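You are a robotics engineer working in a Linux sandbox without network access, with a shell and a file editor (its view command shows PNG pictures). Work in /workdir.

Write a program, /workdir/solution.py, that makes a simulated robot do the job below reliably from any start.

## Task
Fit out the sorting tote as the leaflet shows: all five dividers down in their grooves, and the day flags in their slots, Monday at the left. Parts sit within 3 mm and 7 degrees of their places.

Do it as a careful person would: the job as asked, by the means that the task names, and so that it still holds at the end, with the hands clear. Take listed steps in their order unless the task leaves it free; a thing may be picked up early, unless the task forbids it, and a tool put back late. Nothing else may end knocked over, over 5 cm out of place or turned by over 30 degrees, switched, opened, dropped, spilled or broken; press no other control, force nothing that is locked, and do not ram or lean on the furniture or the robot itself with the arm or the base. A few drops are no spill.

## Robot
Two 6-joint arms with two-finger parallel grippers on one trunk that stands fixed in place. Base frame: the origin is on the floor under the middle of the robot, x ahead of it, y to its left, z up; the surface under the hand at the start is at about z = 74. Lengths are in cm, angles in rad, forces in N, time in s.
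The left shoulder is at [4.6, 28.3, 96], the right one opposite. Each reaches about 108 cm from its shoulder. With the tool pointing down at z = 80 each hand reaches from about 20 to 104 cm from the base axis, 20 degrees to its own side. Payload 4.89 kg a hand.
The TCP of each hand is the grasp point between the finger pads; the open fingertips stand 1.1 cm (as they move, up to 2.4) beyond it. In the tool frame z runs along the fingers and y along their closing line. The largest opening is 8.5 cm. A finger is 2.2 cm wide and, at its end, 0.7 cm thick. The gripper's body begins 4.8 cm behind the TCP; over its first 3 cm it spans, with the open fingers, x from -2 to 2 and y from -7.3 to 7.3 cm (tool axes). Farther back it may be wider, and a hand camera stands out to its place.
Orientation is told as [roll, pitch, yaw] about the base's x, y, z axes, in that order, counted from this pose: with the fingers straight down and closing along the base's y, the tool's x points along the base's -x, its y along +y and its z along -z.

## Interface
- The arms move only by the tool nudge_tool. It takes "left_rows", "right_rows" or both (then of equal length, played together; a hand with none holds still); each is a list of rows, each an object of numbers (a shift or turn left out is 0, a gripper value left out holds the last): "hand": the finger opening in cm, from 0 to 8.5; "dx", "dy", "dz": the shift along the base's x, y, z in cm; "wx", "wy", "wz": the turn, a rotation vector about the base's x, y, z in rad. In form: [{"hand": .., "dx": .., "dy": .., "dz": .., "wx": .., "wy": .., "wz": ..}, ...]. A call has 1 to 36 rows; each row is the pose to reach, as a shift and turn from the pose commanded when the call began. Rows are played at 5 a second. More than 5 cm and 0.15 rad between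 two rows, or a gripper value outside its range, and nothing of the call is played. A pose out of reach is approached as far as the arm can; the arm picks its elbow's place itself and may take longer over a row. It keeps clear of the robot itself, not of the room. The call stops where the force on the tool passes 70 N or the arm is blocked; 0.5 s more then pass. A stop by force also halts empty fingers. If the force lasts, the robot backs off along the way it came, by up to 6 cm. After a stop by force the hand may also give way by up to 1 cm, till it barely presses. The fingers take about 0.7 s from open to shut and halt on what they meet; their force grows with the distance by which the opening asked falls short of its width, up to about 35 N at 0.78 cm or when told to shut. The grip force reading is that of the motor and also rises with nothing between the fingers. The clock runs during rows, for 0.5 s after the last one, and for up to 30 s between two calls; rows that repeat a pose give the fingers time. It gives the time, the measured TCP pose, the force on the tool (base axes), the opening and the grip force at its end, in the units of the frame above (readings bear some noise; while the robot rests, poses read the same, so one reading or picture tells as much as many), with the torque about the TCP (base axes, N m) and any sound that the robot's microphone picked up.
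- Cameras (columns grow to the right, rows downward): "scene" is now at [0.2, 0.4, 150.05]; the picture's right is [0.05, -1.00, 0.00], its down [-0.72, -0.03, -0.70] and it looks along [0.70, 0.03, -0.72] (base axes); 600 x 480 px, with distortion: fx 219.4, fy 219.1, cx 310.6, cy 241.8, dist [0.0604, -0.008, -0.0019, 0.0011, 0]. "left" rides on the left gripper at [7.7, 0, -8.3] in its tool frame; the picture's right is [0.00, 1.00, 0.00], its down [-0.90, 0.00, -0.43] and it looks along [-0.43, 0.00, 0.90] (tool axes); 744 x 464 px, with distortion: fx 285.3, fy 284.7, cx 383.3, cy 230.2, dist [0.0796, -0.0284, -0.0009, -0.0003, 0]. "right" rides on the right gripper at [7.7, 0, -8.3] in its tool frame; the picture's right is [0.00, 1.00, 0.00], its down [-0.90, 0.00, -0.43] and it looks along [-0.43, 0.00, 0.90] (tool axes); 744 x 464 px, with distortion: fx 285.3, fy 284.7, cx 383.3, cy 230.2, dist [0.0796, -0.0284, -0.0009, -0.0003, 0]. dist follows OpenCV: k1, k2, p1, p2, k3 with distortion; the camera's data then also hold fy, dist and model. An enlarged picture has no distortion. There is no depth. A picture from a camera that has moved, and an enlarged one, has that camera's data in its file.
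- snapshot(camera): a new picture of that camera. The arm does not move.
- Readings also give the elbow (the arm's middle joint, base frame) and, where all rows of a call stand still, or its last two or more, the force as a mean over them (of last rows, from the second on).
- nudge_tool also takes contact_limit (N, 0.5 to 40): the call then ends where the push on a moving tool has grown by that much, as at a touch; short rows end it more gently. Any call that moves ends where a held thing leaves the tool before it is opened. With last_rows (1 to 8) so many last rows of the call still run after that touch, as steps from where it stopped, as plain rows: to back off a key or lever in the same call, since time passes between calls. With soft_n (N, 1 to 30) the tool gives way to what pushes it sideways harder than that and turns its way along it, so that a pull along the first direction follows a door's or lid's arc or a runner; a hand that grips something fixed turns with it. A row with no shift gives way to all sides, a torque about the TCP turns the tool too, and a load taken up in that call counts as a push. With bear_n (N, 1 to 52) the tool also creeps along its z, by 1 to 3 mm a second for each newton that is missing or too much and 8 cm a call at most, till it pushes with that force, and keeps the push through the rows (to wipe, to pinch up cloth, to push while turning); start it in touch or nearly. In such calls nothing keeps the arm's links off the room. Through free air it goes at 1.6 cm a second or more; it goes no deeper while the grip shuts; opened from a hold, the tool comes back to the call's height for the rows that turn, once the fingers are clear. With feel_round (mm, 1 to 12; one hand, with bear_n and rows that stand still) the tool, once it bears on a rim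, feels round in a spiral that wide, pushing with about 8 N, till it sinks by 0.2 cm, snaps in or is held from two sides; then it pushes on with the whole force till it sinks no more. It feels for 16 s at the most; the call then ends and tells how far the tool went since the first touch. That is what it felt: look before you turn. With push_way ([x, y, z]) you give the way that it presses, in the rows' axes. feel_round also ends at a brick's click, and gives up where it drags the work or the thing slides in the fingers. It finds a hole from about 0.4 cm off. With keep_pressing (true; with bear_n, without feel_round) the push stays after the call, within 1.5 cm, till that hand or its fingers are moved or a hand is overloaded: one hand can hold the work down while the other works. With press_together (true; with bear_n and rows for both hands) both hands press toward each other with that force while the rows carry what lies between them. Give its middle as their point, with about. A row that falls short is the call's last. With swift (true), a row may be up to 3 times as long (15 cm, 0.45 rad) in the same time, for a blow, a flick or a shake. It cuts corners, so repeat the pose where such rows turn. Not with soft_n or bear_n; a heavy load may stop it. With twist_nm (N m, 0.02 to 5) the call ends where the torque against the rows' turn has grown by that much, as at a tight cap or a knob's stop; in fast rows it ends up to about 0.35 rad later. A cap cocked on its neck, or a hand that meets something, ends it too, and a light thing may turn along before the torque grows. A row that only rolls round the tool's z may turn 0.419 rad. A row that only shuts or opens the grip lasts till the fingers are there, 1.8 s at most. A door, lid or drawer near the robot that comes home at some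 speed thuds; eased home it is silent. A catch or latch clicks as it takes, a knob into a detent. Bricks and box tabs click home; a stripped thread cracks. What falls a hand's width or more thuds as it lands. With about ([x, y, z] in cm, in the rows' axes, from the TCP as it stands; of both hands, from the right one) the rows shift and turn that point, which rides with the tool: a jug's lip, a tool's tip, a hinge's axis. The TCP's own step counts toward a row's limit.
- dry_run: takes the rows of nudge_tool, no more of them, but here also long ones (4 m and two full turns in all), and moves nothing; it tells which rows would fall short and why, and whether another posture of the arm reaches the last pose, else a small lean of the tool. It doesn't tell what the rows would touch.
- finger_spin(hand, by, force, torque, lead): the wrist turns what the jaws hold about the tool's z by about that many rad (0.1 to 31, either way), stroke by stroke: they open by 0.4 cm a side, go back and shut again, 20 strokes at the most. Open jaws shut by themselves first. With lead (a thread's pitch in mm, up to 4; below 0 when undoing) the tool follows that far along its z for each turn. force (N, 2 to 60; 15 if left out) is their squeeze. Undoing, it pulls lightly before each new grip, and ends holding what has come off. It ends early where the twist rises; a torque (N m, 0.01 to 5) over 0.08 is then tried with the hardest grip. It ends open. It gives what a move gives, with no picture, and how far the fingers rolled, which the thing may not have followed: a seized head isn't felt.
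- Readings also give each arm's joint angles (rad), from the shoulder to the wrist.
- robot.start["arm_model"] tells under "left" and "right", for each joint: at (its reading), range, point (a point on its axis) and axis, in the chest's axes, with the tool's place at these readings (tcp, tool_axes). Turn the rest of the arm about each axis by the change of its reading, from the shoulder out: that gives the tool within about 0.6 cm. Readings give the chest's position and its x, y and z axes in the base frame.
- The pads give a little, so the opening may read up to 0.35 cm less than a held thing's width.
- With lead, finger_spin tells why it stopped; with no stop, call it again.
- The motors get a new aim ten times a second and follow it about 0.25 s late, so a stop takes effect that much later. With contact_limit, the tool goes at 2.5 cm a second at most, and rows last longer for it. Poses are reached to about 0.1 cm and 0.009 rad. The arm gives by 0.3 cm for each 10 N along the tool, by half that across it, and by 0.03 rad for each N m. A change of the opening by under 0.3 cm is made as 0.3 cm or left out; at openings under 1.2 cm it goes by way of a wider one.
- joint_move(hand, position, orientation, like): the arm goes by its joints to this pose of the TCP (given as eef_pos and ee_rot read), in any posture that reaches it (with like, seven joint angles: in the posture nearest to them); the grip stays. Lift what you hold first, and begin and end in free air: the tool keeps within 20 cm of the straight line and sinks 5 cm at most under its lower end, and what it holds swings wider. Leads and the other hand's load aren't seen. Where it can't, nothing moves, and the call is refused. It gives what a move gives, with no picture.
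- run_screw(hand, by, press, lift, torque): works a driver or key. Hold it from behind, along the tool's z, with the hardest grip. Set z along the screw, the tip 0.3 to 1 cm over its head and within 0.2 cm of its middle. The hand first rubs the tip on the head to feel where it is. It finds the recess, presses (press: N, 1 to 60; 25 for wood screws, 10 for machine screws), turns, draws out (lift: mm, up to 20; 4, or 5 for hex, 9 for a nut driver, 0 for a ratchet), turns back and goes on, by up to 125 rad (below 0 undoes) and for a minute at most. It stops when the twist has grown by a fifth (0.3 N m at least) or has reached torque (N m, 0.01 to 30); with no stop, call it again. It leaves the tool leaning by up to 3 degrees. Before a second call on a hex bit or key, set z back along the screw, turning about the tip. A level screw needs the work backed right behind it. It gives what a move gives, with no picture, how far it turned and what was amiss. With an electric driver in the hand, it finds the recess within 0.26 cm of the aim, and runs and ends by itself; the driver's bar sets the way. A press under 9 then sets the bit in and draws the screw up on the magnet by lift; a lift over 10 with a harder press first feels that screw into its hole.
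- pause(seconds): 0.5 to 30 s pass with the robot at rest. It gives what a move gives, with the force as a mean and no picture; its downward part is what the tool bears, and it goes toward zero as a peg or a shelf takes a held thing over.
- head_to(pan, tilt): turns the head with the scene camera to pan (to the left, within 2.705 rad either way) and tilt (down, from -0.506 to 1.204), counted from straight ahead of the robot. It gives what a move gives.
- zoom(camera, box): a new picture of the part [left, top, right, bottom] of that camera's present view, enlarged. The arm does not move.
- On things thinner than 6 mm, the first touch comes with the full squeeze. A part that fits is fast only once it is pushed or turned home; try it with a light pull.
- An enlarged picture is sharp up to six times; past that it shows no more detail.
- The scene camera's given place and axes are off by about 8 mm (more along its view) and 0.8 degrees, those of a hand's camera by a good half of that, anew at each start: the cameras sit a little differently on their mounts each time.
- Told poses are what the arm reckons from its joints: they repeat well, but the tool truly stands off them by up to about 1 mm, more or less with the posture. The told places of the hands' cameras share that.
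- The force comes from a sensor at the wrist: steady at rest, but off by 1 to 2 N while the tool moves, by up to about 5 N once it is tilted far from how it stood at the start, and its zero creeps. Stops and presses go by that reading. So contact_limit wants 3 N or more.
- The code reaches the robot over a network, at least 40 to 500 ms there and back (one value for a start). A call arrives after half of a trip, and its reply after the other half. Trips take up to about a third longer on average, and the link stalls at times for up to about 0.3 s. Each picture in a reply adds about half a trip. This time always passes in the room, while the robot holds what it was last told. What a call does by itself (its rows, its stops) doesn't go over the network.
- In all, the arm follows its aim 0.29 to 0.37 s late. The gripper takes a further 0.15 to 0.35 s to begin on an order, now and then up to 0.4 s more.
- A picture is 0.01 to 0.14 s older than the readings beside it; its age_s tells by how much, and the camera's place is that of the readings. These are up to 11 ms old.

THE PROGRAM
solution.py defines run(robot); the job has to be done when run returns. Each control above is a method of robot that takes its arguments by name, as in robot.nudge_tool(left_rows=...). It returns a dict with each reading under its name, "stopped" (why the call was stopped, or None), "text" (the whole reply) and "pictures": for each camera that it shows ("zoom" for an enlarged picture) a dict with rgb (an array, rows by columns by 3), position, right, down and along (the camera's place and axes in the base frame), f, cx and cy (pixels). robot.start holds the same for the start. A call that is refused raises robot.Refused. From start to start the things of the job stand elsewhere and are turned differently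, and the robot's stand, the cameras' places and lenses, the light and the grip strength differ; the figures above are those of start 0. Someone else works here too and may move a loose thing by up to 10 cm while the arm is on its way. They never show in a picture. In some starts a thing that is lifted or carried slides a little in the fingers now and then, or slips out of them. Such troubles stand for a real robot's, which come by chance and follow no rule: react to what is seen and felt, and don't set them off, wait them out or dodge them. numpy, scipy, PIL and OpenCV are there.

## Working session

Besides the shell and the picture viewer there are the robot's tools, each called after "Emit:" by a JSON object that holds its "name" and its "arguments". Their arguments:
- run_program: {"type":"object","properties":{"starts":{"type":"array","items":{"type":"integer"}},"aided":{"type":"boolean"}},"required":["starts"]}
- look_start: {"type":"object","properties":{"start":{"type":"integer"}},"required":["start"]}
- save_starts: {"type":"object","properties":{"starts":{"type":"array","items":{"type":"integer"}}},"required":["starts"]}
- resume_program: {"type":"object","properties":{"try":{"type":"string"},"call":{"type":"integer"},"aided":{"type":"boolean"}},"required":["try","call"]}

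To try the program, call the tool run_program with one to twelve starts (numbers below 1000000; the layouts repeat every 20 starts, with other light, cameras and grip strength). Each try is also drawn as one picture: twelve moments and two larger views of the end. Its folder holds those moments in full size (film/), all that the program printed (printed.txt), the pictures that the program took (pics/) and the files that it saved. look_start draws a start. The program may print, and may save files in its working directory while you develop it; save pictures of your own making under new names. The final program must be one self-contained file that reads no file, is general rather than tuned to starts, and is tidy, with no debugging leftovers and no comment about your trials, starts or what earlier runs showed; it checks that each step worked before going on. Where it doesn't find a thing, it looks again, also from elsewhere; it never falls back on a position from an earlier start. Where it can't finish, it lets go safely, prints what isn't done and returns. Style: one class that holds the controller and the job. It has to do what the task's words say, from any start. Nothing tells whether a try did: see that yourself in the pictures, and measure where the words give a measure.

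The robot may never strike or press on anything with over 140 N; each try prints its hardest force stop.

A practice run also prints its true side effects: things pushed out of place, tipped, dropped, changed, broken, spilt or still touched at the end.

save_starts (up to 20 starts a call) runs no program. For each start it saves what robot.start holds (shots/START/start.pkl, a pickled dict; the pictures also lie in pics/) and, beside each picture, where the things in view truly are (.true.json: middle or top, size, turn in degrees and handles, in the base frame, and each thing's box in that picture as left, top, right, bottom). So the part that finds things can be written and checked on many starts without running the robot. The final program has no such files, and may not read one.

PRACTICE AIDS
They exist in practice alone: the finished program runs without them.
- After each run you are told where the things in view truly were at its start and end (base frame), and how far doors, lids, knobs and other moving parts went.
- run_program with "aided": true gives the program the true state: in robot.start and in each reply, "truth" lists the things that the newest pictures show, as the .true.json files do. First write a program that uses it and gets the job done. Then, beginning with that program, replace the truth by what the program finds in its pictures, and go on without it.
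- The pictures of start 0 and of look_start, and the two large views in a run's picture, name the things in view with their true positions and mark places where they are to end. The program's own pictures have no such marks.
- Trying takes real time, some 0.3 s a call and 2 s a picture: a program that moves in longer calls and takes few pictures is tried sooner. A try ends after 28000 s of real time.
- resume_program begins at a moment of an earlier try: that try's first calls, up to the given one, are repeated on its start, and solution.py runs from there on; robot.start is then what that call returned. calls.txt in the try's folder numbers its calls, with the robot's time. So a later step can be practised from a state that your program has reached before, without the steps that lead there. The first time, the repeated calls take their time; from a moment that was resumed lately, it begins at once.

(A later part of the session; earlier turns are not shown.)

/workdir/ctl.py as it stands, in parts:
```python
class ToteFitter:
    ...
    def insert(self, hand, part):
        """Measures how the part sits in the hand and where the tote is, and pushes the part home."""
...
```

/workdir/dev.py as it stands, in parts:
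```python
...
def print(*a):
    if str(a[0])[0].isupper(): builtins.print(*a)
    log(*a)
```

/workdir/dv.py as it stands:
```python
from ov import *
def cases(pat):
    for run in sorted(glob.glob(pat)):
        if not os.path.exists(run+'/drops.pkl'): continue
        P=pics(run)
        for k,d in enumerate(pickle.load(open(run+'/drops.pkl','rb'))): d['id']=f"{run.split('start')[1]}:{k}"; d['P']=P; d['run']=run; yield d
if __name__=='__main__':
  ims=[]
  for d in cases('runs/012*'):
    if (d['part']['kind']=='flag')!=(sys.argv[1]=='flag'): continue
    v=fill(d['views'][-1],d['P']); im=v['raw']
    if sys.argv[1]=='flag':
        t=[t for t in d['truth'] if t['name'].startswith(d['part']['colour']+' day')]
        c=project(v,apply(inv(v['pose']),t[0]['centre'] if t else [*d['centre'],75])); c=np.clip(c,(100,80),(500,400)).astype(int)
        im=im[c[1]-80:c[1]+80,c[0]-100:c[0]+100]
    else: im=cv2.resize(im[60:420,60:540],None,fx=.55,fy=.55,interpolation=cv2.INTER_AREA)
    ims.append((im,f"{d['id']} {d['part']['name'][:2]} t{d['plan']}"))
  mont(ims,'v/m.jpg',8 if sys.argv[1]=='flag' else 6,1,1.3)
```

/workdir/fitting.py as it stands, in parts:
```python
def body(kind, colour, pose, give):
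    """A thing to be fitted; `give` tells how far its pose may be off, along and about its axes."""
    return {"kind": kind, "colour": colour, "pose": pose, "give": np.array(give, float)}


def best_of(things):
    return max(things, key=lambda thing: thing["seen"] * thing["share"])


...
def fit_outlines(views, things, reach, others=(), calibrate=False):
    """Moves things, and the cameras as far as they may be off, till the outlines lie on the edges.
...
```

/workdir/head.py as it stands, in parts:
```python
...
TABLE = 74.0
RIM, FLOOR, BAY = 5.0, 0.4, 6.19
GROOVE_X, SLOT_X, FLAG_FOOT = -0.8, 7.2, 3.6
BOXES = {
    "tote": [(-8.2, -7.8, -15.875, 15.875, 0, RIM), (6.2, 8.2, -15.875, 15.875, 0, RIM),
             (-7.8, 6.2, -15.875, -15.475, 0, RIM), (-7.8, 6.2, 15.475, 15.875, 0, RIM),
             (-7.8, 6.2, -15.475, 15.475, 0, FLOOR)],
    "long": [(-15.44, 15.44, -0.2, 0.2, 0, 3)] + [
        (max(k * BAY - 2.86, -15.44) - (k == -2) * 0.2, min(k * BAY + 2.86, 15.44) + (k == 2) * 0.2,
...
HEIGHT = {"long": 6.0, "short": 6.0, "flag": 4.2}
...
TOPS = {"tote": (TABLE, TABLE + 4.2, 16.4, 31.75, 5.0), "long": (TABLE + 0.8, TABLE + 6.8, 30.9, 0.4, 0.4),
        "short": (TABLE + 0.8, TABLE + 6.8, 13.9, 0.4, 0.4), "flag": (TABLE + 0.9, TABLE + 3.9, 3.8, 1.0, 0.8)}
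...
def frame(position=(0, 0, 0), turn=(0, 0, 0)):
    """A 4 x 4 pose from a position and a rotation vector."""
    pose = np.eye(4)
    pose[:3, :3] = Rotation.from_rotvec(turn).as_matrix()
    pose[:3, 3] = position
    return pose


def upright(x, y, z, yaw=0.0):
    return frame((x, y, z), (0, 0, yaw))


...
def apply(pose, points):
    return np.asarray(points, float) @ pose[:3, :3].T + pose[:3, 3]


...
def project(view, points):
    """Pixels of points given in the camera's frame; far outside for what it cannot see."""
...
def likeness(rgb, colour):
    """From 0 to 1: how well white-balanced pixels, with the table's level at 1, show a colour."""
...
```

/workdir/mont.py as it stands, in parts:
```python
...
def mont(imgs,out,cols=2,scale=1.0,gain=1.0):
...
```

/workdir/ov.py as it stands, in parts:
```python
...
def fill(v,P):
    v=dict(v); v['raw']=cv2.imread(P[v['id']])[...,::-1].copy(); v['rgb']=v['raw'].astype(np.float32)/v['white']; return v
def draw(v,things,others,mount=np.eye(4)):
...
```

View /workdir/v/m2.jpg

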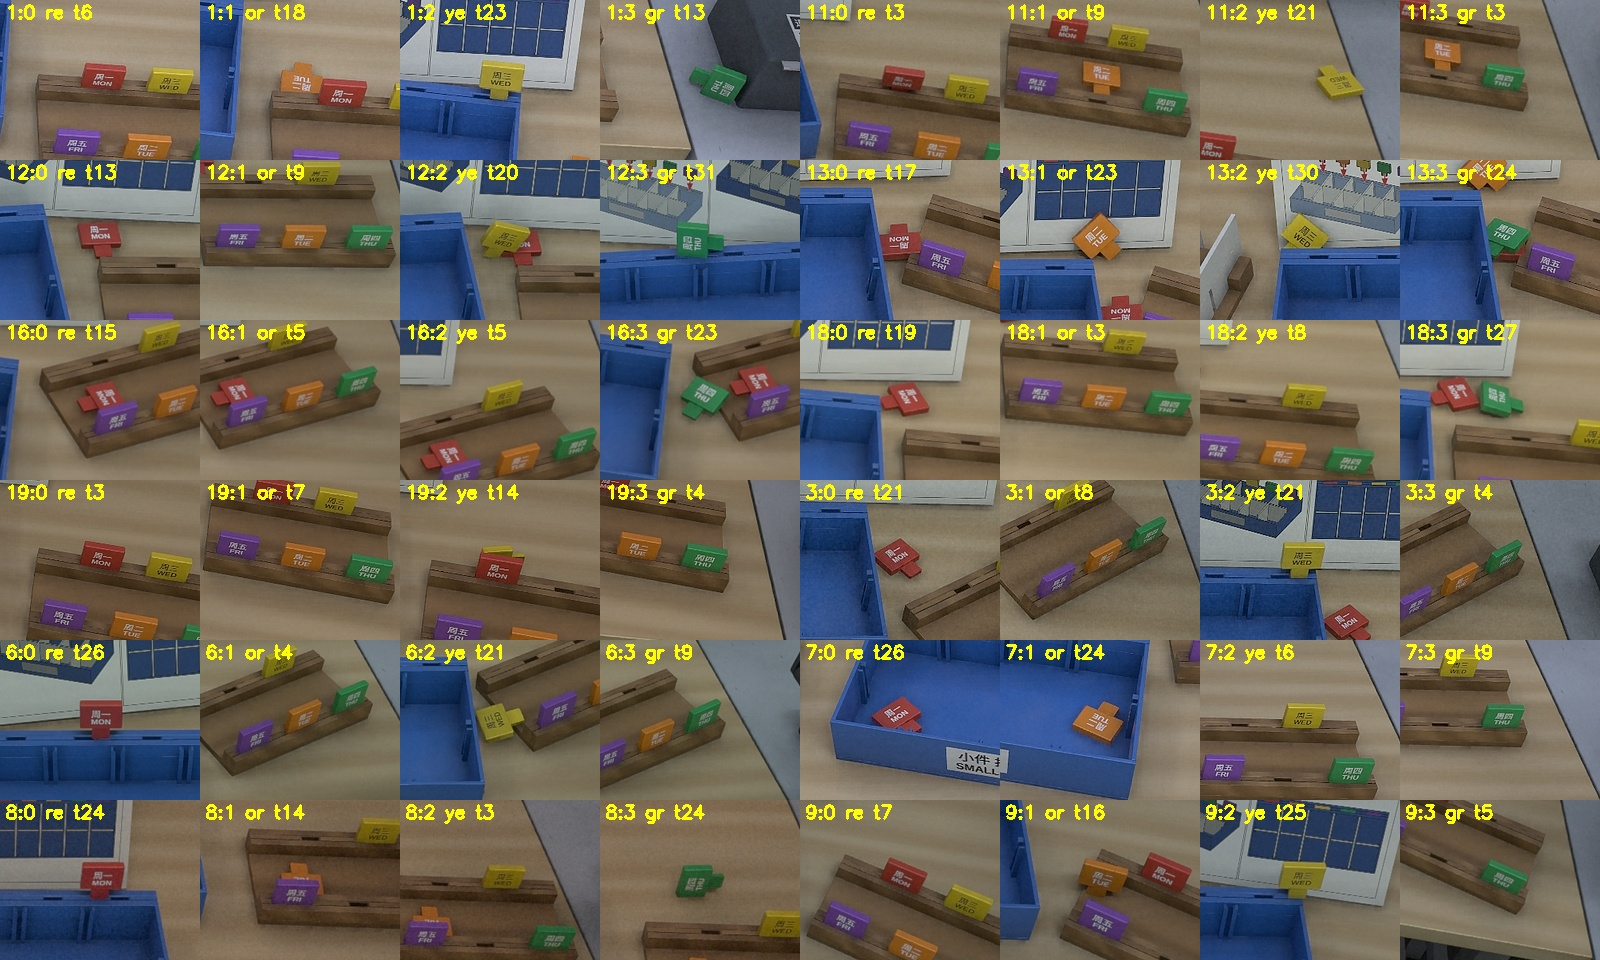

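View /workdir/v/m.jpg

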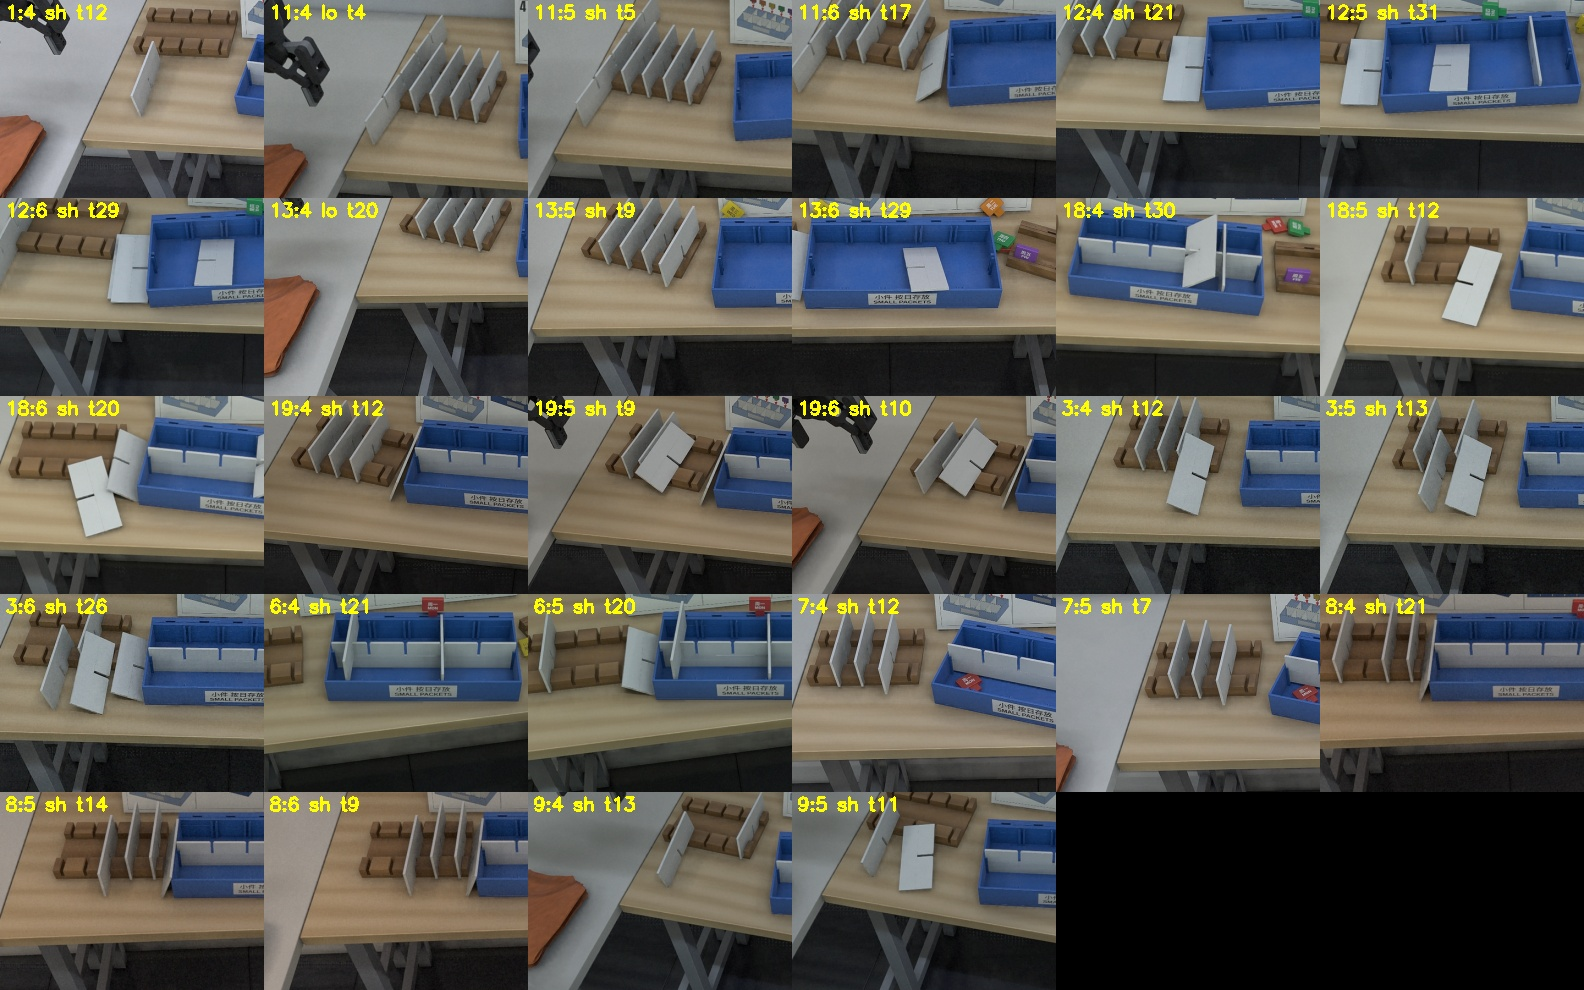

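```bash
cd /workdir && cat > loose.py <<'EOF'


def evidence(view, colour, hiding):
    """A picture of +0.5 where a colour shows and -0.5 where not; 0 behind things that hide it."""
    shown = likeness(cv2.blur(view["rgb"], (3, 3)), colour).astype(np.float32) - 0.5
    for pose, boxes in hiding:
        for box in boxes:
            points = np.array(list(itertools.product(*np.linspace(box[::2], box[1::2], 5).T)))
            pixels = project(view, apply(inv(view["pose"]) @ pose, points))
            if (pixels[:, 0] > -1e3).sum() > 2:
                cv2.fillConvexPoly(shown, cv2.convexHull(pixels[pixels[:, 0] > -1e3].astype(np.int32)), 0)
    shown[[0, -1]], shown[:, [0, -1]] = 0, 0
    return shown


def read(view, shown, points):
    pixels = np.clip(project(view, points) + 0.5, 0, np.array(shown.shape[::-1]) - 1).astype(int)
    return shown[pixels[..., 1], pixels[..., 0]]


def silhouette_scores(views, maps, kind, centres, turns, border):
    """How well a flat part's colour fills each of many poses and ends round them; 1 at best."""
    half, middle = TOPS[kind][2] / 2, HEIGHT[kind] / 2
    along = np.linspace(-0.85, 0.85, 3 if kind == "flag" else 7) * half
    rim = [(x, z * middle, 0, z) for x in along for z in (-1, 1)]
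    rim += [(x * half, z * middle, x, 0) for x in (-1, 1) for z in (-0.6, 0, 0.6)]
    if kind == "flag":
        rim = [(x, 2.1, 0, 1) for x in along] + [(0, -2.1, 0, -1)] + [
            (x * side, z, a * side, b) for side in (-1, 1)
            for x, z, a, b in ((1.9, 1.6, 1, 0), (1.9, -0.2, 1, 0), (1.6, -0.7, 0, -1), (0.8, -1.7, 1, 0))]
    rim = np.array(rim)
    rim, out = (np.insert(rim[:, k:k + 2], 1, 0, 1) for k in (0, 2))
    inside, scores = np.r_[rim - 0.4 * out, 0.4 * rim[::2]], 0
    for view, shown in zip(views, maps):
        axes = view["pose"][:3, :3].T @ turns.as_matrix()
        ray = apply(inv(view["pose"]), centres)[:, None]
        sight = ray @ axes
        ahead, through = sight @ out.T, sight[..., 1:2]
        beside = abs(through)[..., 0, None] * out - (np.sign(through) * ahead)[:, 0, :, None] * (0, 1, 0)
        ring = rim + (border + 0.2) * beside / norm(beside, axis=2, keepdims=True)
        for points, sign in ((inside, 1), (ring, -1)):
            scores = scores + sign * read(view, shown, points @ axes.transpose(0, 2, 1) + ray).mean(1)
    return scores / len(views)


def match_loose(views, kind, colour, centre, hiding, count):
    """The likeliest poses of a part that may lie any way near a centre."""
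    rng = np.random.default_rng(0)
    maps = [evidence(view, colour, [*hiding, *view["hands"]]) for view in views]
    cloud = rng.uniform((-22, -22, 0), (22, 22, 11), (300000, 3)) + (*centre, TABLE)
    shown = sum(read(view, image, apply(inv(view["pose"]), cloud)) for view, image in zip(views, maps))
    cloud = cloud[shown > max(0.5 * shown.max(), 0.3)]
    if len(cloud) == 0:
        return []
    pitch = np.pi if kind == "flag" else 0.3
    centres = rng.choice(cloud, 40000)
    turns = Rotation.from_euler("xyz" if kind != "flag" else "yxz", rng.uniform(-1, 1, (40000, 3)) * (
        (np.pi / 2, pitch, np.pi / 2) if kind != "flag" else (np.pi, np.pi / 2, np.pi / 2)))
    scores = silhouette_scores(views, maps, kind, centres, turns, 0.7)
    # The best pose of each cell of space goes on, so that one part does not crowd out the others.
    order = np.argsort(-scores)
    cell = np.round(centres[order] / (0.4 if kind == "flag" else 1.3))
    keep = order[np.sort(np.unique(cell, axis=0, return_index=True)[1])[:150]]
    centres, turns = centres[keep], turns[keep]
    for size in np.geomspace(1, 0.15, 14):
        steps = rng.normal(size=(len(keep), 24, 6)) * size * (np.arange(24) > 0)[:, None]
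        steps = (steps * (rng.random(steps.shape) < 0.6)).reshape(-1, 6)
        swing = 0.7 / np.array([HEIGHT[kind], TOPS[kind][2], TOPS[kind][2]]) * 2
        turns = turns[np.repeat(np.arange(len(keep)), 24)] * Rotation.from_rotvec(steps[:, 3:] * swing)
        centres = np.repeat(centres, 24, 0) + turns.apply(steps[:, :3] * (TOPS[kind][2] / 10 + 0.2, 0.5, 0.7))
        scores = silhouette_scores(views, maps, kind, centres, turns, 0.25 + 0.4 * size).reshape(-1, 24)
        best = scores.argmax(1) + 24 * np.arange(len(keep))
        centres, turns, scores = centres[best], turns[best], scores.max(1)
    chosen = []
    for index in np.argsort(-scores):
        if scores[index] > 0.25 and all(norm(centres[index] - centres[other]) > 1.5 for other in chosen):
            chosen.append(index)
    return [(frame(centres[k], turns[k].as_rotvec()) @ upright(0, 0, -HEIGHT[kind] / 2), scores[k]) for k in chosen[:count]]


def find_loose(views, kind, colour, centre, hiding):
    """All parts of a kind that the views show, however they lie, the clearest first."""
    found, middle = [], upright(0, 0, HEIGHT[kind] / 2)
    for pose, score in match_loose(views, kind, colour, centre, hiding[1:], 3 if kind != "short" else 8):
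        trials = []
        for angle in np.arange(0, 6, np.pi / 2 if kind == "flag" else np.pi):
            trials.append(body(kind, colour, pose @ middle @ frame(turn=(0, angle, 0)) @ inv(middle), (1, 1, 1, 0.3, 0.3, 0.3)))
            fit_outlines(views, trials[-1:], 0.6, hiding)
        thing = best_of(trials)
        thing["score"], thing["trials"] = score, [(t["seen"], round(t["share"], 2)) for t in trials]
        found.append(thing)
    return sorted(found, key=lambda thing: -thing["seen"] * thing["share"])
EOF
cat > t_loose.py <<'EOF'
from dv import *
import time
exec(open('loose.py').read())
np.set_printoptions(precision=2,suppress=True,linewidth=220)
PL=[upright(GROOVE_X,0,FLOOR,-np.pi/2)]+[upright(GROOVE_X,(k-1.5)*BAY,FLOOR) for k in range(4)]+[upright(SLOT_X,(2-k)*BAY,FLAG_FOOT,np.pi/2) for k in range(5)]
KD=['long']+['short']*4+['flag']*5
def prep(d):
    V=[fill(v,d['P']) for v in d['views']]
    for v in V: v['judge']=True
    hid=[(d['tote'],BOXES['tote'])]+[(d['tote']@PL[i],BOXES[KD[i]]) for i in range(10) if d['done'][i]]
    return V,hid
if __name__=='__main__':
  res={}; ims=[]
  for d in cases('runs/012*'):
    p=d['part']; kind=p['kind']
    if not (d['id'] in sys.argv[1:] or kind in sys.argv[1:]): continue
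    V,hid=prep(d); t0=time.time()
    found=find_loose(V,kind,p['colour'],d['centre'],hid); res[d['id']]=found
    T=[t for t in d['truth'] if t['name'].startswith(p['colour']+' day' if kind=='flag' else kind+' div')]
    line=f"{d['id']:5s} {time.time()-t0:.0f}s"
    for f in found[:1 if kind!='short' and len(sys.argv)<3 else 6]:
        c=apply(f['pose'],(0,0,HEIGHT[kind]/2)); e=min([norm(c-t['centre']) for t in T]+[99]); t=min(T,key=lambda t:norm(c-t['centre'])) if T else {'tilt':-1}
        line+=f" | e{e:.1f} {np.degrees(np.arccos(f['pose'][2,2])):.0f}/{t['tilt']} {f['seen']} {f['share']:.2f} {f['score']:.2f}"
    print(line,flush=True)
    if d['id'] in sys.argv[1:]: ims+=[(draw({k:w for k,w in v.items() if k!='fitted'},[f for f in found if f['share']>.35],hid),d['id']) for v in (V[0],V[2],V[4])]
  pickle.dump(res,open('loose_%s.pkl'%sys.argv[1].replace(':','_'),'wb'))
  if ims: mont(ims,'v/m.jpg',3,.7,1.2)
EOF
export OMP_NUM_THREADS=1; (python3 t_loose.py flag > o1.txt 2>&1 &) ; timeout 560 python3 t_loose.py short > o2.txt 2>&1; paste - - < o1.txt; cat o2.txt
```

```text
1:0   2s | e1.3 41/0 375 0.48 0.81	1:1   2s | e0.8 25/90 312 0.40 0.67
1:2   2s | e0.2 1/0 620 0.93 0.75	1:3   2s | e0.2 90/90 743 0.89 0.68
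11:0  2s | e0.2 16/15 627 0.82 0.69	11:1  2s | e0.1 95/90 637 0.75 0.81
11:2  2s | e0.2 88/90 644 0.79 0.58	11:3  2s | e0.4 15/0 493 0.64 0.69
12:0  3s | e0.1 91/90 805 0.92 0.88	12:1  3s | e0.8 18/0 353 0.45 0.79
12:2  3s | e0.2 24/24 753 0.94 0.99	12:3  3s | e1.1 113/90 390 0.49 0.86
13:0  3s | e0.2 86/86 675 0.89 0.88	13:1  3s | e0.2 52/52 704 0.93 0.77
13:2  3s | e0.3 53/52 666 0.92 0.88	13:3  3s | e2.3 111/87 292 0.34 0.63
16:0  3s | e0.1 95/90 687 0.80 0.83	16:1  3s | e0.6 141/0 339 0.43 0.79
16:2  3s | e0.2 1/0 646 0.80 0.79	16:3  3s | e0.3 75/76 706 0.81 0.76
18:0  3s | e0.1 89/90 713 0.92 0.82	18:1  3s | e0.9 28/0 344 0.42 0.76
18:2  3s | e1.0 52/0 385 0.47 0.92	18:3  3s | e0.2 78/78 752 0.90 0.81
19:0  3s | e0.3 9/0 518 0.65 0.57	19:1  3s | e2.3 148/0 343 0.45 0.75
19:2  3s | e0.1 90/90 557 0.65 0.77	19:3  3s | e1.8 43/0 341 0.45 0.82
3:0   3s | e0.1 91/90 475 0.65 0.63	3:1   3s | e0.2 1/0 644 0.83 0.80
3:2   3s | e0.2 1/0 608 0.94 0.86	3:3   3s | e0.1 1/0 579 0.75 0.72
6:0   3s | e0.2 0/0 525 0.80 0.78	6:1   3s | e0.2 1/0 623 0.78 0.67
6:2   2s | e0.2 105/103 700 0.83 0.98	6:3   3s | e1.3 153/0 375 0.49 0.76
7:0   3s | e0.1 93/90 599 0.86 0.84	7:1   2s | e2.0 76/90 172 0.60 0.57
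7:2   3s | e0.5 145/0 411 0.51 0.92	7:3   3s | e1.5 161/0 458 0.60 0.76
8:0   3s | e0.2 0/0 535 0.80 0.82	8:1   3s | e0.1 87/90 616 0.71 0.76
8:2   3s | e0.6 146/0 407 0.51 0.70	8:3   3s | e0.5 94/90 423 0.50 0.80
9:0   3s | e0.5 11/0 461 0.58 0.72	9:1   3s | e0.1 0/0 683 0.88 0.85
1:4   4s | e0.1 0/0 1337 0.94 0.96 | e2.2 180/0 778 0.56 0.68 | e3.1 157/0 614 0.42 0.66 | e2.2 154/0 574 0.38 0.60 | e2.9 127/0 468 0.31 0.49 | e2.1 60/0 476 0.30 0.51
11:5  4s | e0.1 0/0 1144 0.82 0.93 | e0.1 0/0 1124 0.81 0.89 | e0.1 0/0 1090 0.79 0.78 | e0.1 0/0 899 0.70 0.66 | e0.9 0/0 734 0.52 0.57 | e9.3 180/0 728 0.49 0.57
11:6  4s | e0.2 48/49 1296 0.89 0.71 | e0.2 48/49 1295 0.89 0.97 | e0.2 48/49 1295 0.89 0.85 | e0.2 48/49 1293 0.89 0.70 | e0.2 48/49 1305 0.88 0.68 | e0.1 0/0 927 0.83 0.76
12:4  4s | e0.1 96/84 1118 0.78 0.86 | e0.2 84/84 1115 0.78 0.92 | e0.2 96/84 1116 0.77 0.70 | e0.2 84/84 1114 0.77 0.68 | e2.5 97/84 650 0.45 0.72 | e11.1 5/0 558 0.47 0.67
12:5  4s | e0.1 89/89 1359 0.94 0.99 | e0.1 89/89 1359 0.94 0.95 | e0.2 84/84 1035 0.82 0.88 | e0.2 83/84 1034 0.82 0.80 | e0.2 84/84 1034 0.82 0.85 | e1.4 93/89 636 0.43 0.73
12:6  5s | e0.1 90/89 1255 0.93 0.93 | e0.1 90/89 1254 0.93 0.89 | e2.7 91/89 774 0.56 0.71 | e0.8 84/84 715 0.55 0.91 | e0.4 84/84 729 0.53 0.77 | e1.1 86/84 675 0.52 0.73
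13:5  4s | e0.1 0/0 1219 0.94 0.93 | e0.1 1/0 949 0.78 0.76 | e0.1 1/0 737 0.70 0.55 | e0.1 0/0 759 0.66 0.61 | e1.3 0/0 810 0.60 0.58 | e2.4 180/0 584 0.46 0.58
13:6  5s | e0.1 92/92 1249 0.86 0.95 | e0.1 92/92 1249 0.86 0.86 | e0.1 92/92 1246 0.86 0.78 | e0.1 93/92 1203 0.83 0.65 | e0.5 97/110 723 0.74 0.87 | e1.8 82/110 618 0.61 0.78
18:4  5s | e0.1 50/50 992 0.80 0.64 | e3.9 50/50 453 0.41 0.55 | e11.0 168/50 361 0.50 0.76 | e6.8 130/50 374 0.41 0.50 | e1.5 125/50 414 0.33 0.50 | e9.7 6/50 283 0.33 0.72
18:5  5s | e0.2 93/93 1523 0.96 0.72 | e0.2 93/93 1511 0.95 1.00 | e0.2 93/93 1451 0.92 0.69 | e0.1 0/0 985 0.83 0.83 | e1.4 57/93 811 0.51 0.64 | e1.2 58/93 810 0.51 0.79
18:6  5s | e0.1 84/86 1309 0.83 0.71 | e0.1 84/86 1306 0.83 0.89 | e0.2 122/122 935 0.73 0.73 | e0.2 122/122 934 0.73 0.63 | e0.2 122/122 933 0.73 0.69 | e0.7 93/86 716 0.45 0.59
19:4  5s | e0.2 22/22 1343 0.93 0.97 | e0.3 22/22 1343 0.93 0.68 | e0.3 22/22 1338 0.93 0.75 | e0.1 0/0 958 0.76 0.77 | e1.6 158/22 966 0.67 0.77 | e0.1 0/0 887 0.65 0.66
19:5  5s | e0.2 22/22 1230 0.85 0.92 | e0.2 53/46 990 0.63 0.88 | e0.2 53/46 987 0.63 0.55 | e0.2 46/46 971 0.63 0.68 | e3.8 130/46 618 0.41 0.64 | e5.9 41/46 509 0.37 0.55
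19:6  5s | e0.1 0/0 1274 0.92 0.92 | e0.3 22/22 1232 0.83 0.92 | e0.2 22/22 1231 0.83 0.60 | e0.4 59/46 845 0.57 0.85 | e0.5 60/46 843 0.57 0.64 | e3.6 151/0 538 0.41 0.58
3:4   5s | e0.1 47/47 1247 0.79 0.95 | e0.1 47/47 1246 0.79 0.79 | e0.3 47/47 989 0.63 0.67 | e0.2 2/0 787 0.70 0.72 | e0.5 52/47 686 0.44 0.66 | e0.4 82/47 561 0.36 0.74
3:5   5s | e0.1 8/8 1211 0.86 0.89 | e0.2 47/47 1233 0.78 0.96 | e0.2 47/47 1212 0.77 0.76 | e0.7 52/47 541 0.34 0.69 | e2.9 109/47 438 0.28 0.65 | e4.7 158/47 408 0.28 0.61
3:6   5s | e0.1 8/8 1258 0.84 0.92 | e0.1 8/8 1258 0.84 0.69 | e0.1 48/48 1216 0.79 0.77 | e0.2 62/64 1067 0.86 0.75 | e2.9 117/64 696 0.45 0.72 | e21.4 170/64 463 0.48 0.81
6:4   5s | e0.1 0/0 856 0.84 0.49 | e0.1 0/0 855 0.84 0.61 | e0.8 180/0 691 0.58 0.51 | e2.5 180/0 610 0.49 0.49 | e7.4 13/0 411 0.64 0.68 | e8.9 174/0 523 0.48 0.66
6:5   5s | e0.1 60/61 1073 0.87 0.87 | e0.1 0/0 890 0.84 0.64 | e0.1 0/0 916 0.73 0.82 | e0.1 0/0 916 0.73 0.67 | e2.3 105/61 540 0.42 0.74 | e0.7 92/61 533 0.40 0.76
7:4   5s | e0.1 0/0 1208 0.89 0.93 | e17.0 0/0 952 0.66 0.83 | e13.0 0/25 960 0.63 0.80 | e13.0 0/25 958 0.63 0.68 | e15.0 180/25 946 0.62 0.75 | e10.2 0/25 872 0.59 0.68
7:5   5s | e0.1 0/0 1330 0.97 0.96 | e0.1 0/0 1212 0.87 0.97 | e0.1 0/0 1148 0.81 0.94 | e0.1 0/0 1118 0.79 0.75 | e17.0 0/0 878 0.76 0.80 | e15.0 180/0 725 0.54 0.71
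8:4   4s | e0.2 20/20 1065 0.87 0.93 | e0.1 0/0 905 0.71 0.82 | e0.1 0/0 905 0.71 0.73 | e0.1 0/0 830 0.68 0.71 | e0.2 3/0 802 0.62 0.69 | e0.7 6/0 644 0.52 0.64
8:5   5s | e0.1 0/0 1179 0.85 0.89 | e0.2 20/20 1063 0.76 0.81 | e0.2 20/20 1062 0.76 0.69 | e0.0 0/0 964 0.76 0.82 | e0.1 0/0 896 0.70 0.74 | e2.9 0/0 659 0.49 0.69
8:6   5s | e0.1 0/0 1208 0.88 0.98 | e0.1 0/0 993 0.78 0.83 | e0.2 20/20 1030 0.73 0.76 | e0.2 20/20 1030 0.73 0.58 | e2.8 1/20 637 0.49 0.62 | e1.9 160/20 600 0.42 0.60
9:4   5s | e0.0 12/13 1200 0.91 0.91 | e0.1 0/0 560 0.77 0.51 | e2.8 13/13 712 0.50 0.65 | e3.3 153/13 572 0.44 0.60 | e3.5 153/13 491 0.40 0.50 | e17.4 99/13 491 0.35 0.48
9:5   5s | e0.1 95/93 1308 0.87 0.95 | e0.1 95/93 1286 0.86 0.72 | e0.1 95/93 1284 0.86 0.72 | e0.1 13/13 1206 0.91 0.89 | e0.1 13/13 1206 0.91 0.76 | e1.9 124/93 738 0.52 0.64
```

```bash
cd /workdir && ls -la && cat build.sh && cat head.py
```

```text
total 440
drwxr-xr-x  8 agent agent  4096 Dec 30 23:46 .
drwxr-xr-x 22 root  root   4096 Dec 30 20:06 ..
drwxr-xr-x  2 agent agent  4096 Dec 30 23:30 __pycache__
-rwxr-xr-x  1 agent agent   231 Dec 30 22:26 build.sh
-rw-r--r--  1 agent agent  1534 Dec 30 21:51 col.py
-rw-r--r--  1 agent agent 16414 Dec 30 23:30 ctl.py
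-rw-r--r--  1 agent agent  4023 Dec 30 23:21 dev.py
-rw-r--r--  1 agent agent   890 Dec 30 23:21 drop.py
-rw-r--r--  1 agent agent   990 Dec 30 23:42 dv.py
-rw-r--r--  1 agent agent  4260 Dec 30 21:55 exp.py
-rw-r--r--  1 agent agent   504 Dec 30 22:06 exp2.py
-rw-r--r--  1 agent agent  1159 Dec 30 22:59 exp3.py
-rw-r--r--  1 agent agent  2329 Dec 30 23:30 exp4.py
-rw-r--r--  1 agent agent   910 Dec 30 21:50 fit1.pkl
-rw-r--r--  1 agent agent  3021 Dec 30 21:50 fit1.py
-rw-r--r--  1 agent agent   910 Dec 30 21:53 fit2.pkl
-rw-r--r--  1 agent agent  3196 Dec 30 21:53 fit2.py
-rw-r--r--  1 agent agent  7077 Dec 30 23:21 fitting.py
-rw-r--r--  1 agent agent  1093 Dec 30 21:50 geo.py
-rw-r--r--  1 agent agent  7600 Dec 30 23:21 head.py
-rw-r--r--  1 agent agent   914 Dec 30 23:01 hv.py
-rwxr-xr-x  1 agent agent   246 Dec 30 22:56 lg.sh
-rw-r--r--  1 agent agent  5431 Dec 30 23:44 loose.py
-rw-r--r--  1 agent agent 72502 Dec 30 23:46 loose_flag.pkl
-rw-r--r--  1 agent agent 95771 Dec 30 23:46 loose_short.pkl
-rw-r--r--  1 agent agent   741 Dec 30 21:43 mont.py
-rw-r--r--  1 agent agent  1703 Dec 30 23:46 o1.txt
-rw-r--r--  1 agent agent  4448 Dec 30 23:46 o2.txt
-rw-r--r--  1 agent agent  1427 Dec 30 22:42 ov.py
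-rw-r--r--  1 agent agent   447 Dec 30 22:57 ov2.py
drwxr-xr-x  2 agent agent  4096 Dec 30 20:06 pics
-rw-r--r--  1 agent agent  1495 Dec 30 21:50 rect1.py
-rw-r--r--  1 agent agent   863 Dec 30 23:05 refit.py
drwxr-xr-x 58 agent agent  4096 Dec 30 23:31 runs
-rw-r--r--  1 agent agent  2493 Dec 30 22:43 search.py
drwxr-xr-x 22 agent agent  4096 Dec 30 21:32 shots
-rw-r--r--  1 agent agent   491 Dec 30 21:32 show_truth.py
-rw-r--r--  1 agent agent  1024 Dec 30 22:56 slides.py
-rw-r--r--  1 agent agent 39936 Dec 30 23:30 solution.py
drwxr-xr-x  3 agent agent  4096 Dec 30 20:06 start0
-rw-r--r--  1 agent agent   751 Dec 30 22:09 t2.py
-rw-r--r--  1 agent agent  1640 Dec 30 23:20 t_cal.py
-rw-r--r--  1 agent agent   822 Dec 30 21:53 t_like.py
-rw-r--r--  1 agent agent  1627 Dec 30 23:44 t_loose.py
-rw-r--r--  1 agent agent   613 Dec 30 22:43 t_s2.py
-rw-r--r--  1 agent agent   345 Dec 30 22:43 t_s3.py
-rw-r--r--  1 agent agent   542 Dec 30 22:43 t_s4.py
-rw-r--r--  1 agent agent  1820 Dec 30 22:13 t_search.py
-rw-r--r--  1 agent agent   794 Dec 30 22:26 t_white.py
-rw-r--r--  1 agent agent   453 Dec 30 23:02 tq.py
drwxr-xr-x  2 agent agent  4096 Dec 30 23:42 v
-rw-r--r--  1 agent agent  1306 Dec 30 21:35 xlib.txt
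#!/bin/bash
cd /workdir
if [ "$1" = dev ]; then cat head.py fitting.py search.py ctl.py dev.py $2 > solution.py; else cat head.py fitting.py search.py ctl.py > solution.py; fi
python3 -m py_compile solution.py && wc -l solution.py
"""Fits out the sorting tote: the long divider, the four short ones, then the day flags."""
import itertools

import cv2
import numpy as np
from numpy.linalg import inv, norm
from scipy.ndimage import gaussian_filter1d
from scipy.spatial.transform import Rotation

# Lengths are in cm. A hand's frame has its fingers along -z, closing along y, and its camera
# toward -x. A part's frame has x along it, y through it and its origin in the middle of its foot.
# The tote's frame has x toward the flag rail, y to the left and its origin under its middle.
TABLE = 74.0
RIM, FLOOR, BAY = 5.0, 0.4, 6.19
GROOVE_X, SLOT_X, FLAG_FOOT = -0.8, 7.2, 3.6
BOXES = {
    "tote": [(-8.2, -7.8, -15.875, 15.875, 0, RIM), (6.2, 8.2, -15.875, 15.875, 0, RIM),
             (-7.8, 6.2, -15.875, -15.475, 0, RIM), (-7.8, 6.2, 15.475, 15.875, 0, RIM),
             (-7.8, 6.2, -15.475, 15.475, 0, FLOOR)],
    "long": [(-15.44, 15.44, -0.2, 0.2, 0, 3)] + [
        (max(k * BAY - 2.86, -15.44) - (k == -2) * 0.2, min(k * BAY + 2.86, 15.44) + (k == 2) * 0.2,
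         -0.2, 0.2, 3, 6) for k in range(-2, 3)],
    "short": [(-6.965, 6.965, -0.2, 0.2, 3, 6), (-6.965, -0.235, -0.2, 0.2, 0, 3),
              (0.235, 6.965, -0.2, 0.2, 0, 3)],
    "flag": [(-1.9, 1.9, -0.4, 0.4, 1.4, 4.2), (-0.8, 0.8, -0.2, 0.2, 0, 1.4)],
}
HEIGHT = {"long": 6.0, "short": 6.0, "flag": 4.2}
ROUNDING = {"tote": 0.04, "long": 0.0, "short": 0.0, "flag": 0.1}
# Where the TCP holds a part, and how high over its seat a part waits while it is measured.
HOLD = {"long": (0, 0, 5.8), "short": (-2.1, 0, 5.8), "flag": (0, 0, 4.6)}
HOVER = {"long": 6.0, "short": 6.8, "flag": 3.0}
# What a search looks for: heights of the foot and of a level cut, the cut's size, its clear border.
TOPS = {"tote": (TABLE, TABLE + 4.2, 16.4, 31.75, 5.0), "long": (TABLE + 0.8, TABLE + 6.8, 30.9, 0.4, 0.4),
        "short": (TABLE + 0.8, TABLE + 6.8, 13.9, 0.4, 0.4), "flag": (TABLE + 0.9, TABLE + 3.9, 3.8, 1.0, 0.8)}
SIDE = {"left": 1, "right": -1}
DAYS = ("red", "orange", "yellow", "green", "purple")
HUE = {"blue": (220, 22), "red": (357, 14), "orange": (25, 12), "yellow": (52, 12),
       "green": (140, 35), "purple": (270, 22)}
WOOD_TINT = np.exp([0.11, 0.0, -0.15])


def frame(position=(0, 0, 0), turn=(0, 0, 0)):
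    """A 4 x 4 pose from a position and a rotation vector."""
    pose = np.eye(4)
    pose[:3, :3] = Rotation.from_rotvec(turn).as_matrix()
    pose[:3, 3] = position
    return pose


def upright(x, y, z, yaw=0.0):
    return frame((x, y, z), (0, 0, yaw))


def turn_of(pose):
    return Rotation.from_matrix(pose[:3, :3]).as_rotvec()


def yaw_of(pose):
    return np.arctan2(pose[1, 0], pose[0, 0])


def between(start, goal, share):
    """The pose that lies a share of the way from one pose to another."""
    pose = frame(turn=share * turn_of(goal @ inv(start))) @ start
    pose[:3, 3] = start[:3, 3] + share * (goal[:3, 3] - start[:3, 3])
    return pose


def apply(pose, points):
    return np.asarray(points, float) @ pose[:3, :3].T + pose[:3, 3]


def ramp(value, low, high):
    return np.clip((value - low) / (high - low), 0, 1)


def project(view, points):
    """Pixels of points given in the camera's frame; far outside for what it cannot see."""
    depth = np.maximum(points[..., 2], 1e-3)
    x, y = points[..., 0] / depth, points[..., 1] / depth
    r2 = x * x + y * y
    k1, k2, p1, p2, k3 = view.get("dist", np.zeros(5))
    gain = 1 + r2 * (k1 + r2 * (k2 + r2 * k3))
    u = view["f"] * (x * gain + 2 * p1 * x * y + p2 * (r2 + 2 * x * x)) + view["cx"]
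    v = view.get("fy", view["f"]) * (y * gain + p1 * (r2 + 2 * y * y) + 2 * p2 * x * y) + view["cy"]
    return np.where((r2 < 2.8)[..., None], np.stack([u, v], -1), -1e4)


def sample(image, pixels, method=cv2.INTER_LINEAR):
    pixels = pixels.astype(np.float32)
    return cv2.remap(image, pixels[..., 0], pixels[..., 1], method, borderMode=cv2.BORDER_REPLICATE)


def in_picture(view, pixels, margin=0):
    rows, columns = view["rgb"].shape[:2]
    return ((pixels >= margin) & (pixels <= np.array([columns, rows]) - 1 - margin)).all(-1)


def ray_hits(boxes, eye, points, beyond):
    """Which rays from the eye meet a box before `beyond` times the way to their point."""
    boxes = np.asarray(boxes, float)
    way = (points - eye)[:, None]
    way = np.where(abs(way) < 1e-9, 1e-9, way)
    low, high = (boxes[:, ::2] - eye) / way, (boxes[:, 1::2] - eye) / way
    enter, leave = np.minimum(low, high).max(-1), np.maximum(low, high).min(-1)
    return ((enter < leave) & (leave > 0) & (enter < beyond)).any(1)


def convex_edges(boxes, step):
    """Points on the outer edges of a set of boxes, each with the normals of its two faces."""
    boxes, axes, found = np.asarray(boxes, float), np.eye(3), []
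    for box, along, (first, second) in itertools.product(
            boxes, range(3), itertools.product((0, 1), repeat=2)):
        i, j = (along + 1) % 3, (along + 2) % 3
        length = box[2 * along + 1] - box[2 * along]
        count = max(int(length / step), 5)
        points = axes[i] * box[2 * i + first] + axes[j] * box[2 * j + second] + np.outer(
            box[2 * along] + length * (np.arange(count) + 0.5) / count, axes[along])
        one, two = axes[i] * (2 * first - 1), axes[j] * (2 * second - 1)
        for offset in (one - two, two - one, one + two):
            probe = (points + 0.01 * offset)[:, None]
            points = points[~((probe > boxes[:, ::2]) & (probe < boxes[:, 1::2])).all(-1).any(1)]
        found += [(point, one, two) for point in points]
    return np.array(found).transpose(1, 0, 2)


def corners(kind, pose):
    return apply(pose, [corner for box in BOXES[kind]
                        for corner in itertools.product(box[:2], box[2:4], box[4:])])


def fingertip(gap):
    """How far the fingertips stand beyond the TCP."""
    return 1.1 + 1.3 * np.sqrt(max(1 - (gap / 8.55) ** 2, 0))


def hand_boxes(gap):
    """Boxes round the fingers, the body and, last, the camera of a hand, in its frame."""
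    inner, tip = gap / 2, -fingertip(gap)
    half = [(-1.2, 1.2, inner - 0.02, inner + 0.75, tip - 0.05, tip + 4),
            (-0.85, 0.85, inner + 0.6, inner + 1.4, tip + 0.4, tip + 4.2),
            (-2.05, 2.05, 0.3, inner + 1.8, tip + 3.7, 8), (-1.45, 1.45, inner, inner + 3.2, tip + 3.9, 8),
            (-1.45, 1.45, 0, 7.3, tip + 6.5, 9)]
    return half + [(a, b, -d, -c, e, f) for a, b, c, d, e, f in half] + [
        (-3.9, 3.9, -4.2, 4.2, 7.8, 30), (3.5, 6.2, -2.6, 2.6, 7.8, 12), (-9.7, -3.5, -1.5, 1.5, 6.3, 12)]


def likeness(rgb, colour):
    """From 0 to 1: how well white-balanced pixels, with the table's level at 1, show a colour."""
    rgb = np.maximum(rgb, 0).astype(np.float32) + np.float32(0.02)
    if colour == "grey":
        red, blue = np.log(rgb[..., 0] / rgb[..., 1]), np.log(rgb[..., 2] / rgb[..., 1])
        return (ramp(blue - red, -0.22, -0.08) * ramp(blue - red, 0.7, 0.35)
                * ramp(abs(blue + red), 0.5, 0.25) * ramp(rgb[..., 1], 0.25, 0.5))
    hue, saturation, value = np.moveaxis(cv2.cvtColor(rgb, cv2.COLOR_RGB2HSV), -1, 0)
    middle, width = HUE[colour]
    match = ramp(abs((hue - middle + 180) % 360 - 180), 1.3 * width, 0.6 * width)
    if colour == "blue":
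        return match * ramp(saturation, 0.15, 0.45) * ramp(value, 0.1, 0.22)
    if colour == "orange":
        return match * ramp(saturation, 0.45, 0.68) * ramp(value, 0.45, 0.8)
    return match * ramp(saturation, 0.35, 0.6) * ramp(value, 0.15, 0.35)


EDGES = {kind: convex_edges(boxes, {"tote": 0.4, "flag": 0.1}.get(kind, 0.15))
         for kind, boxes in BOXES.items()}
```

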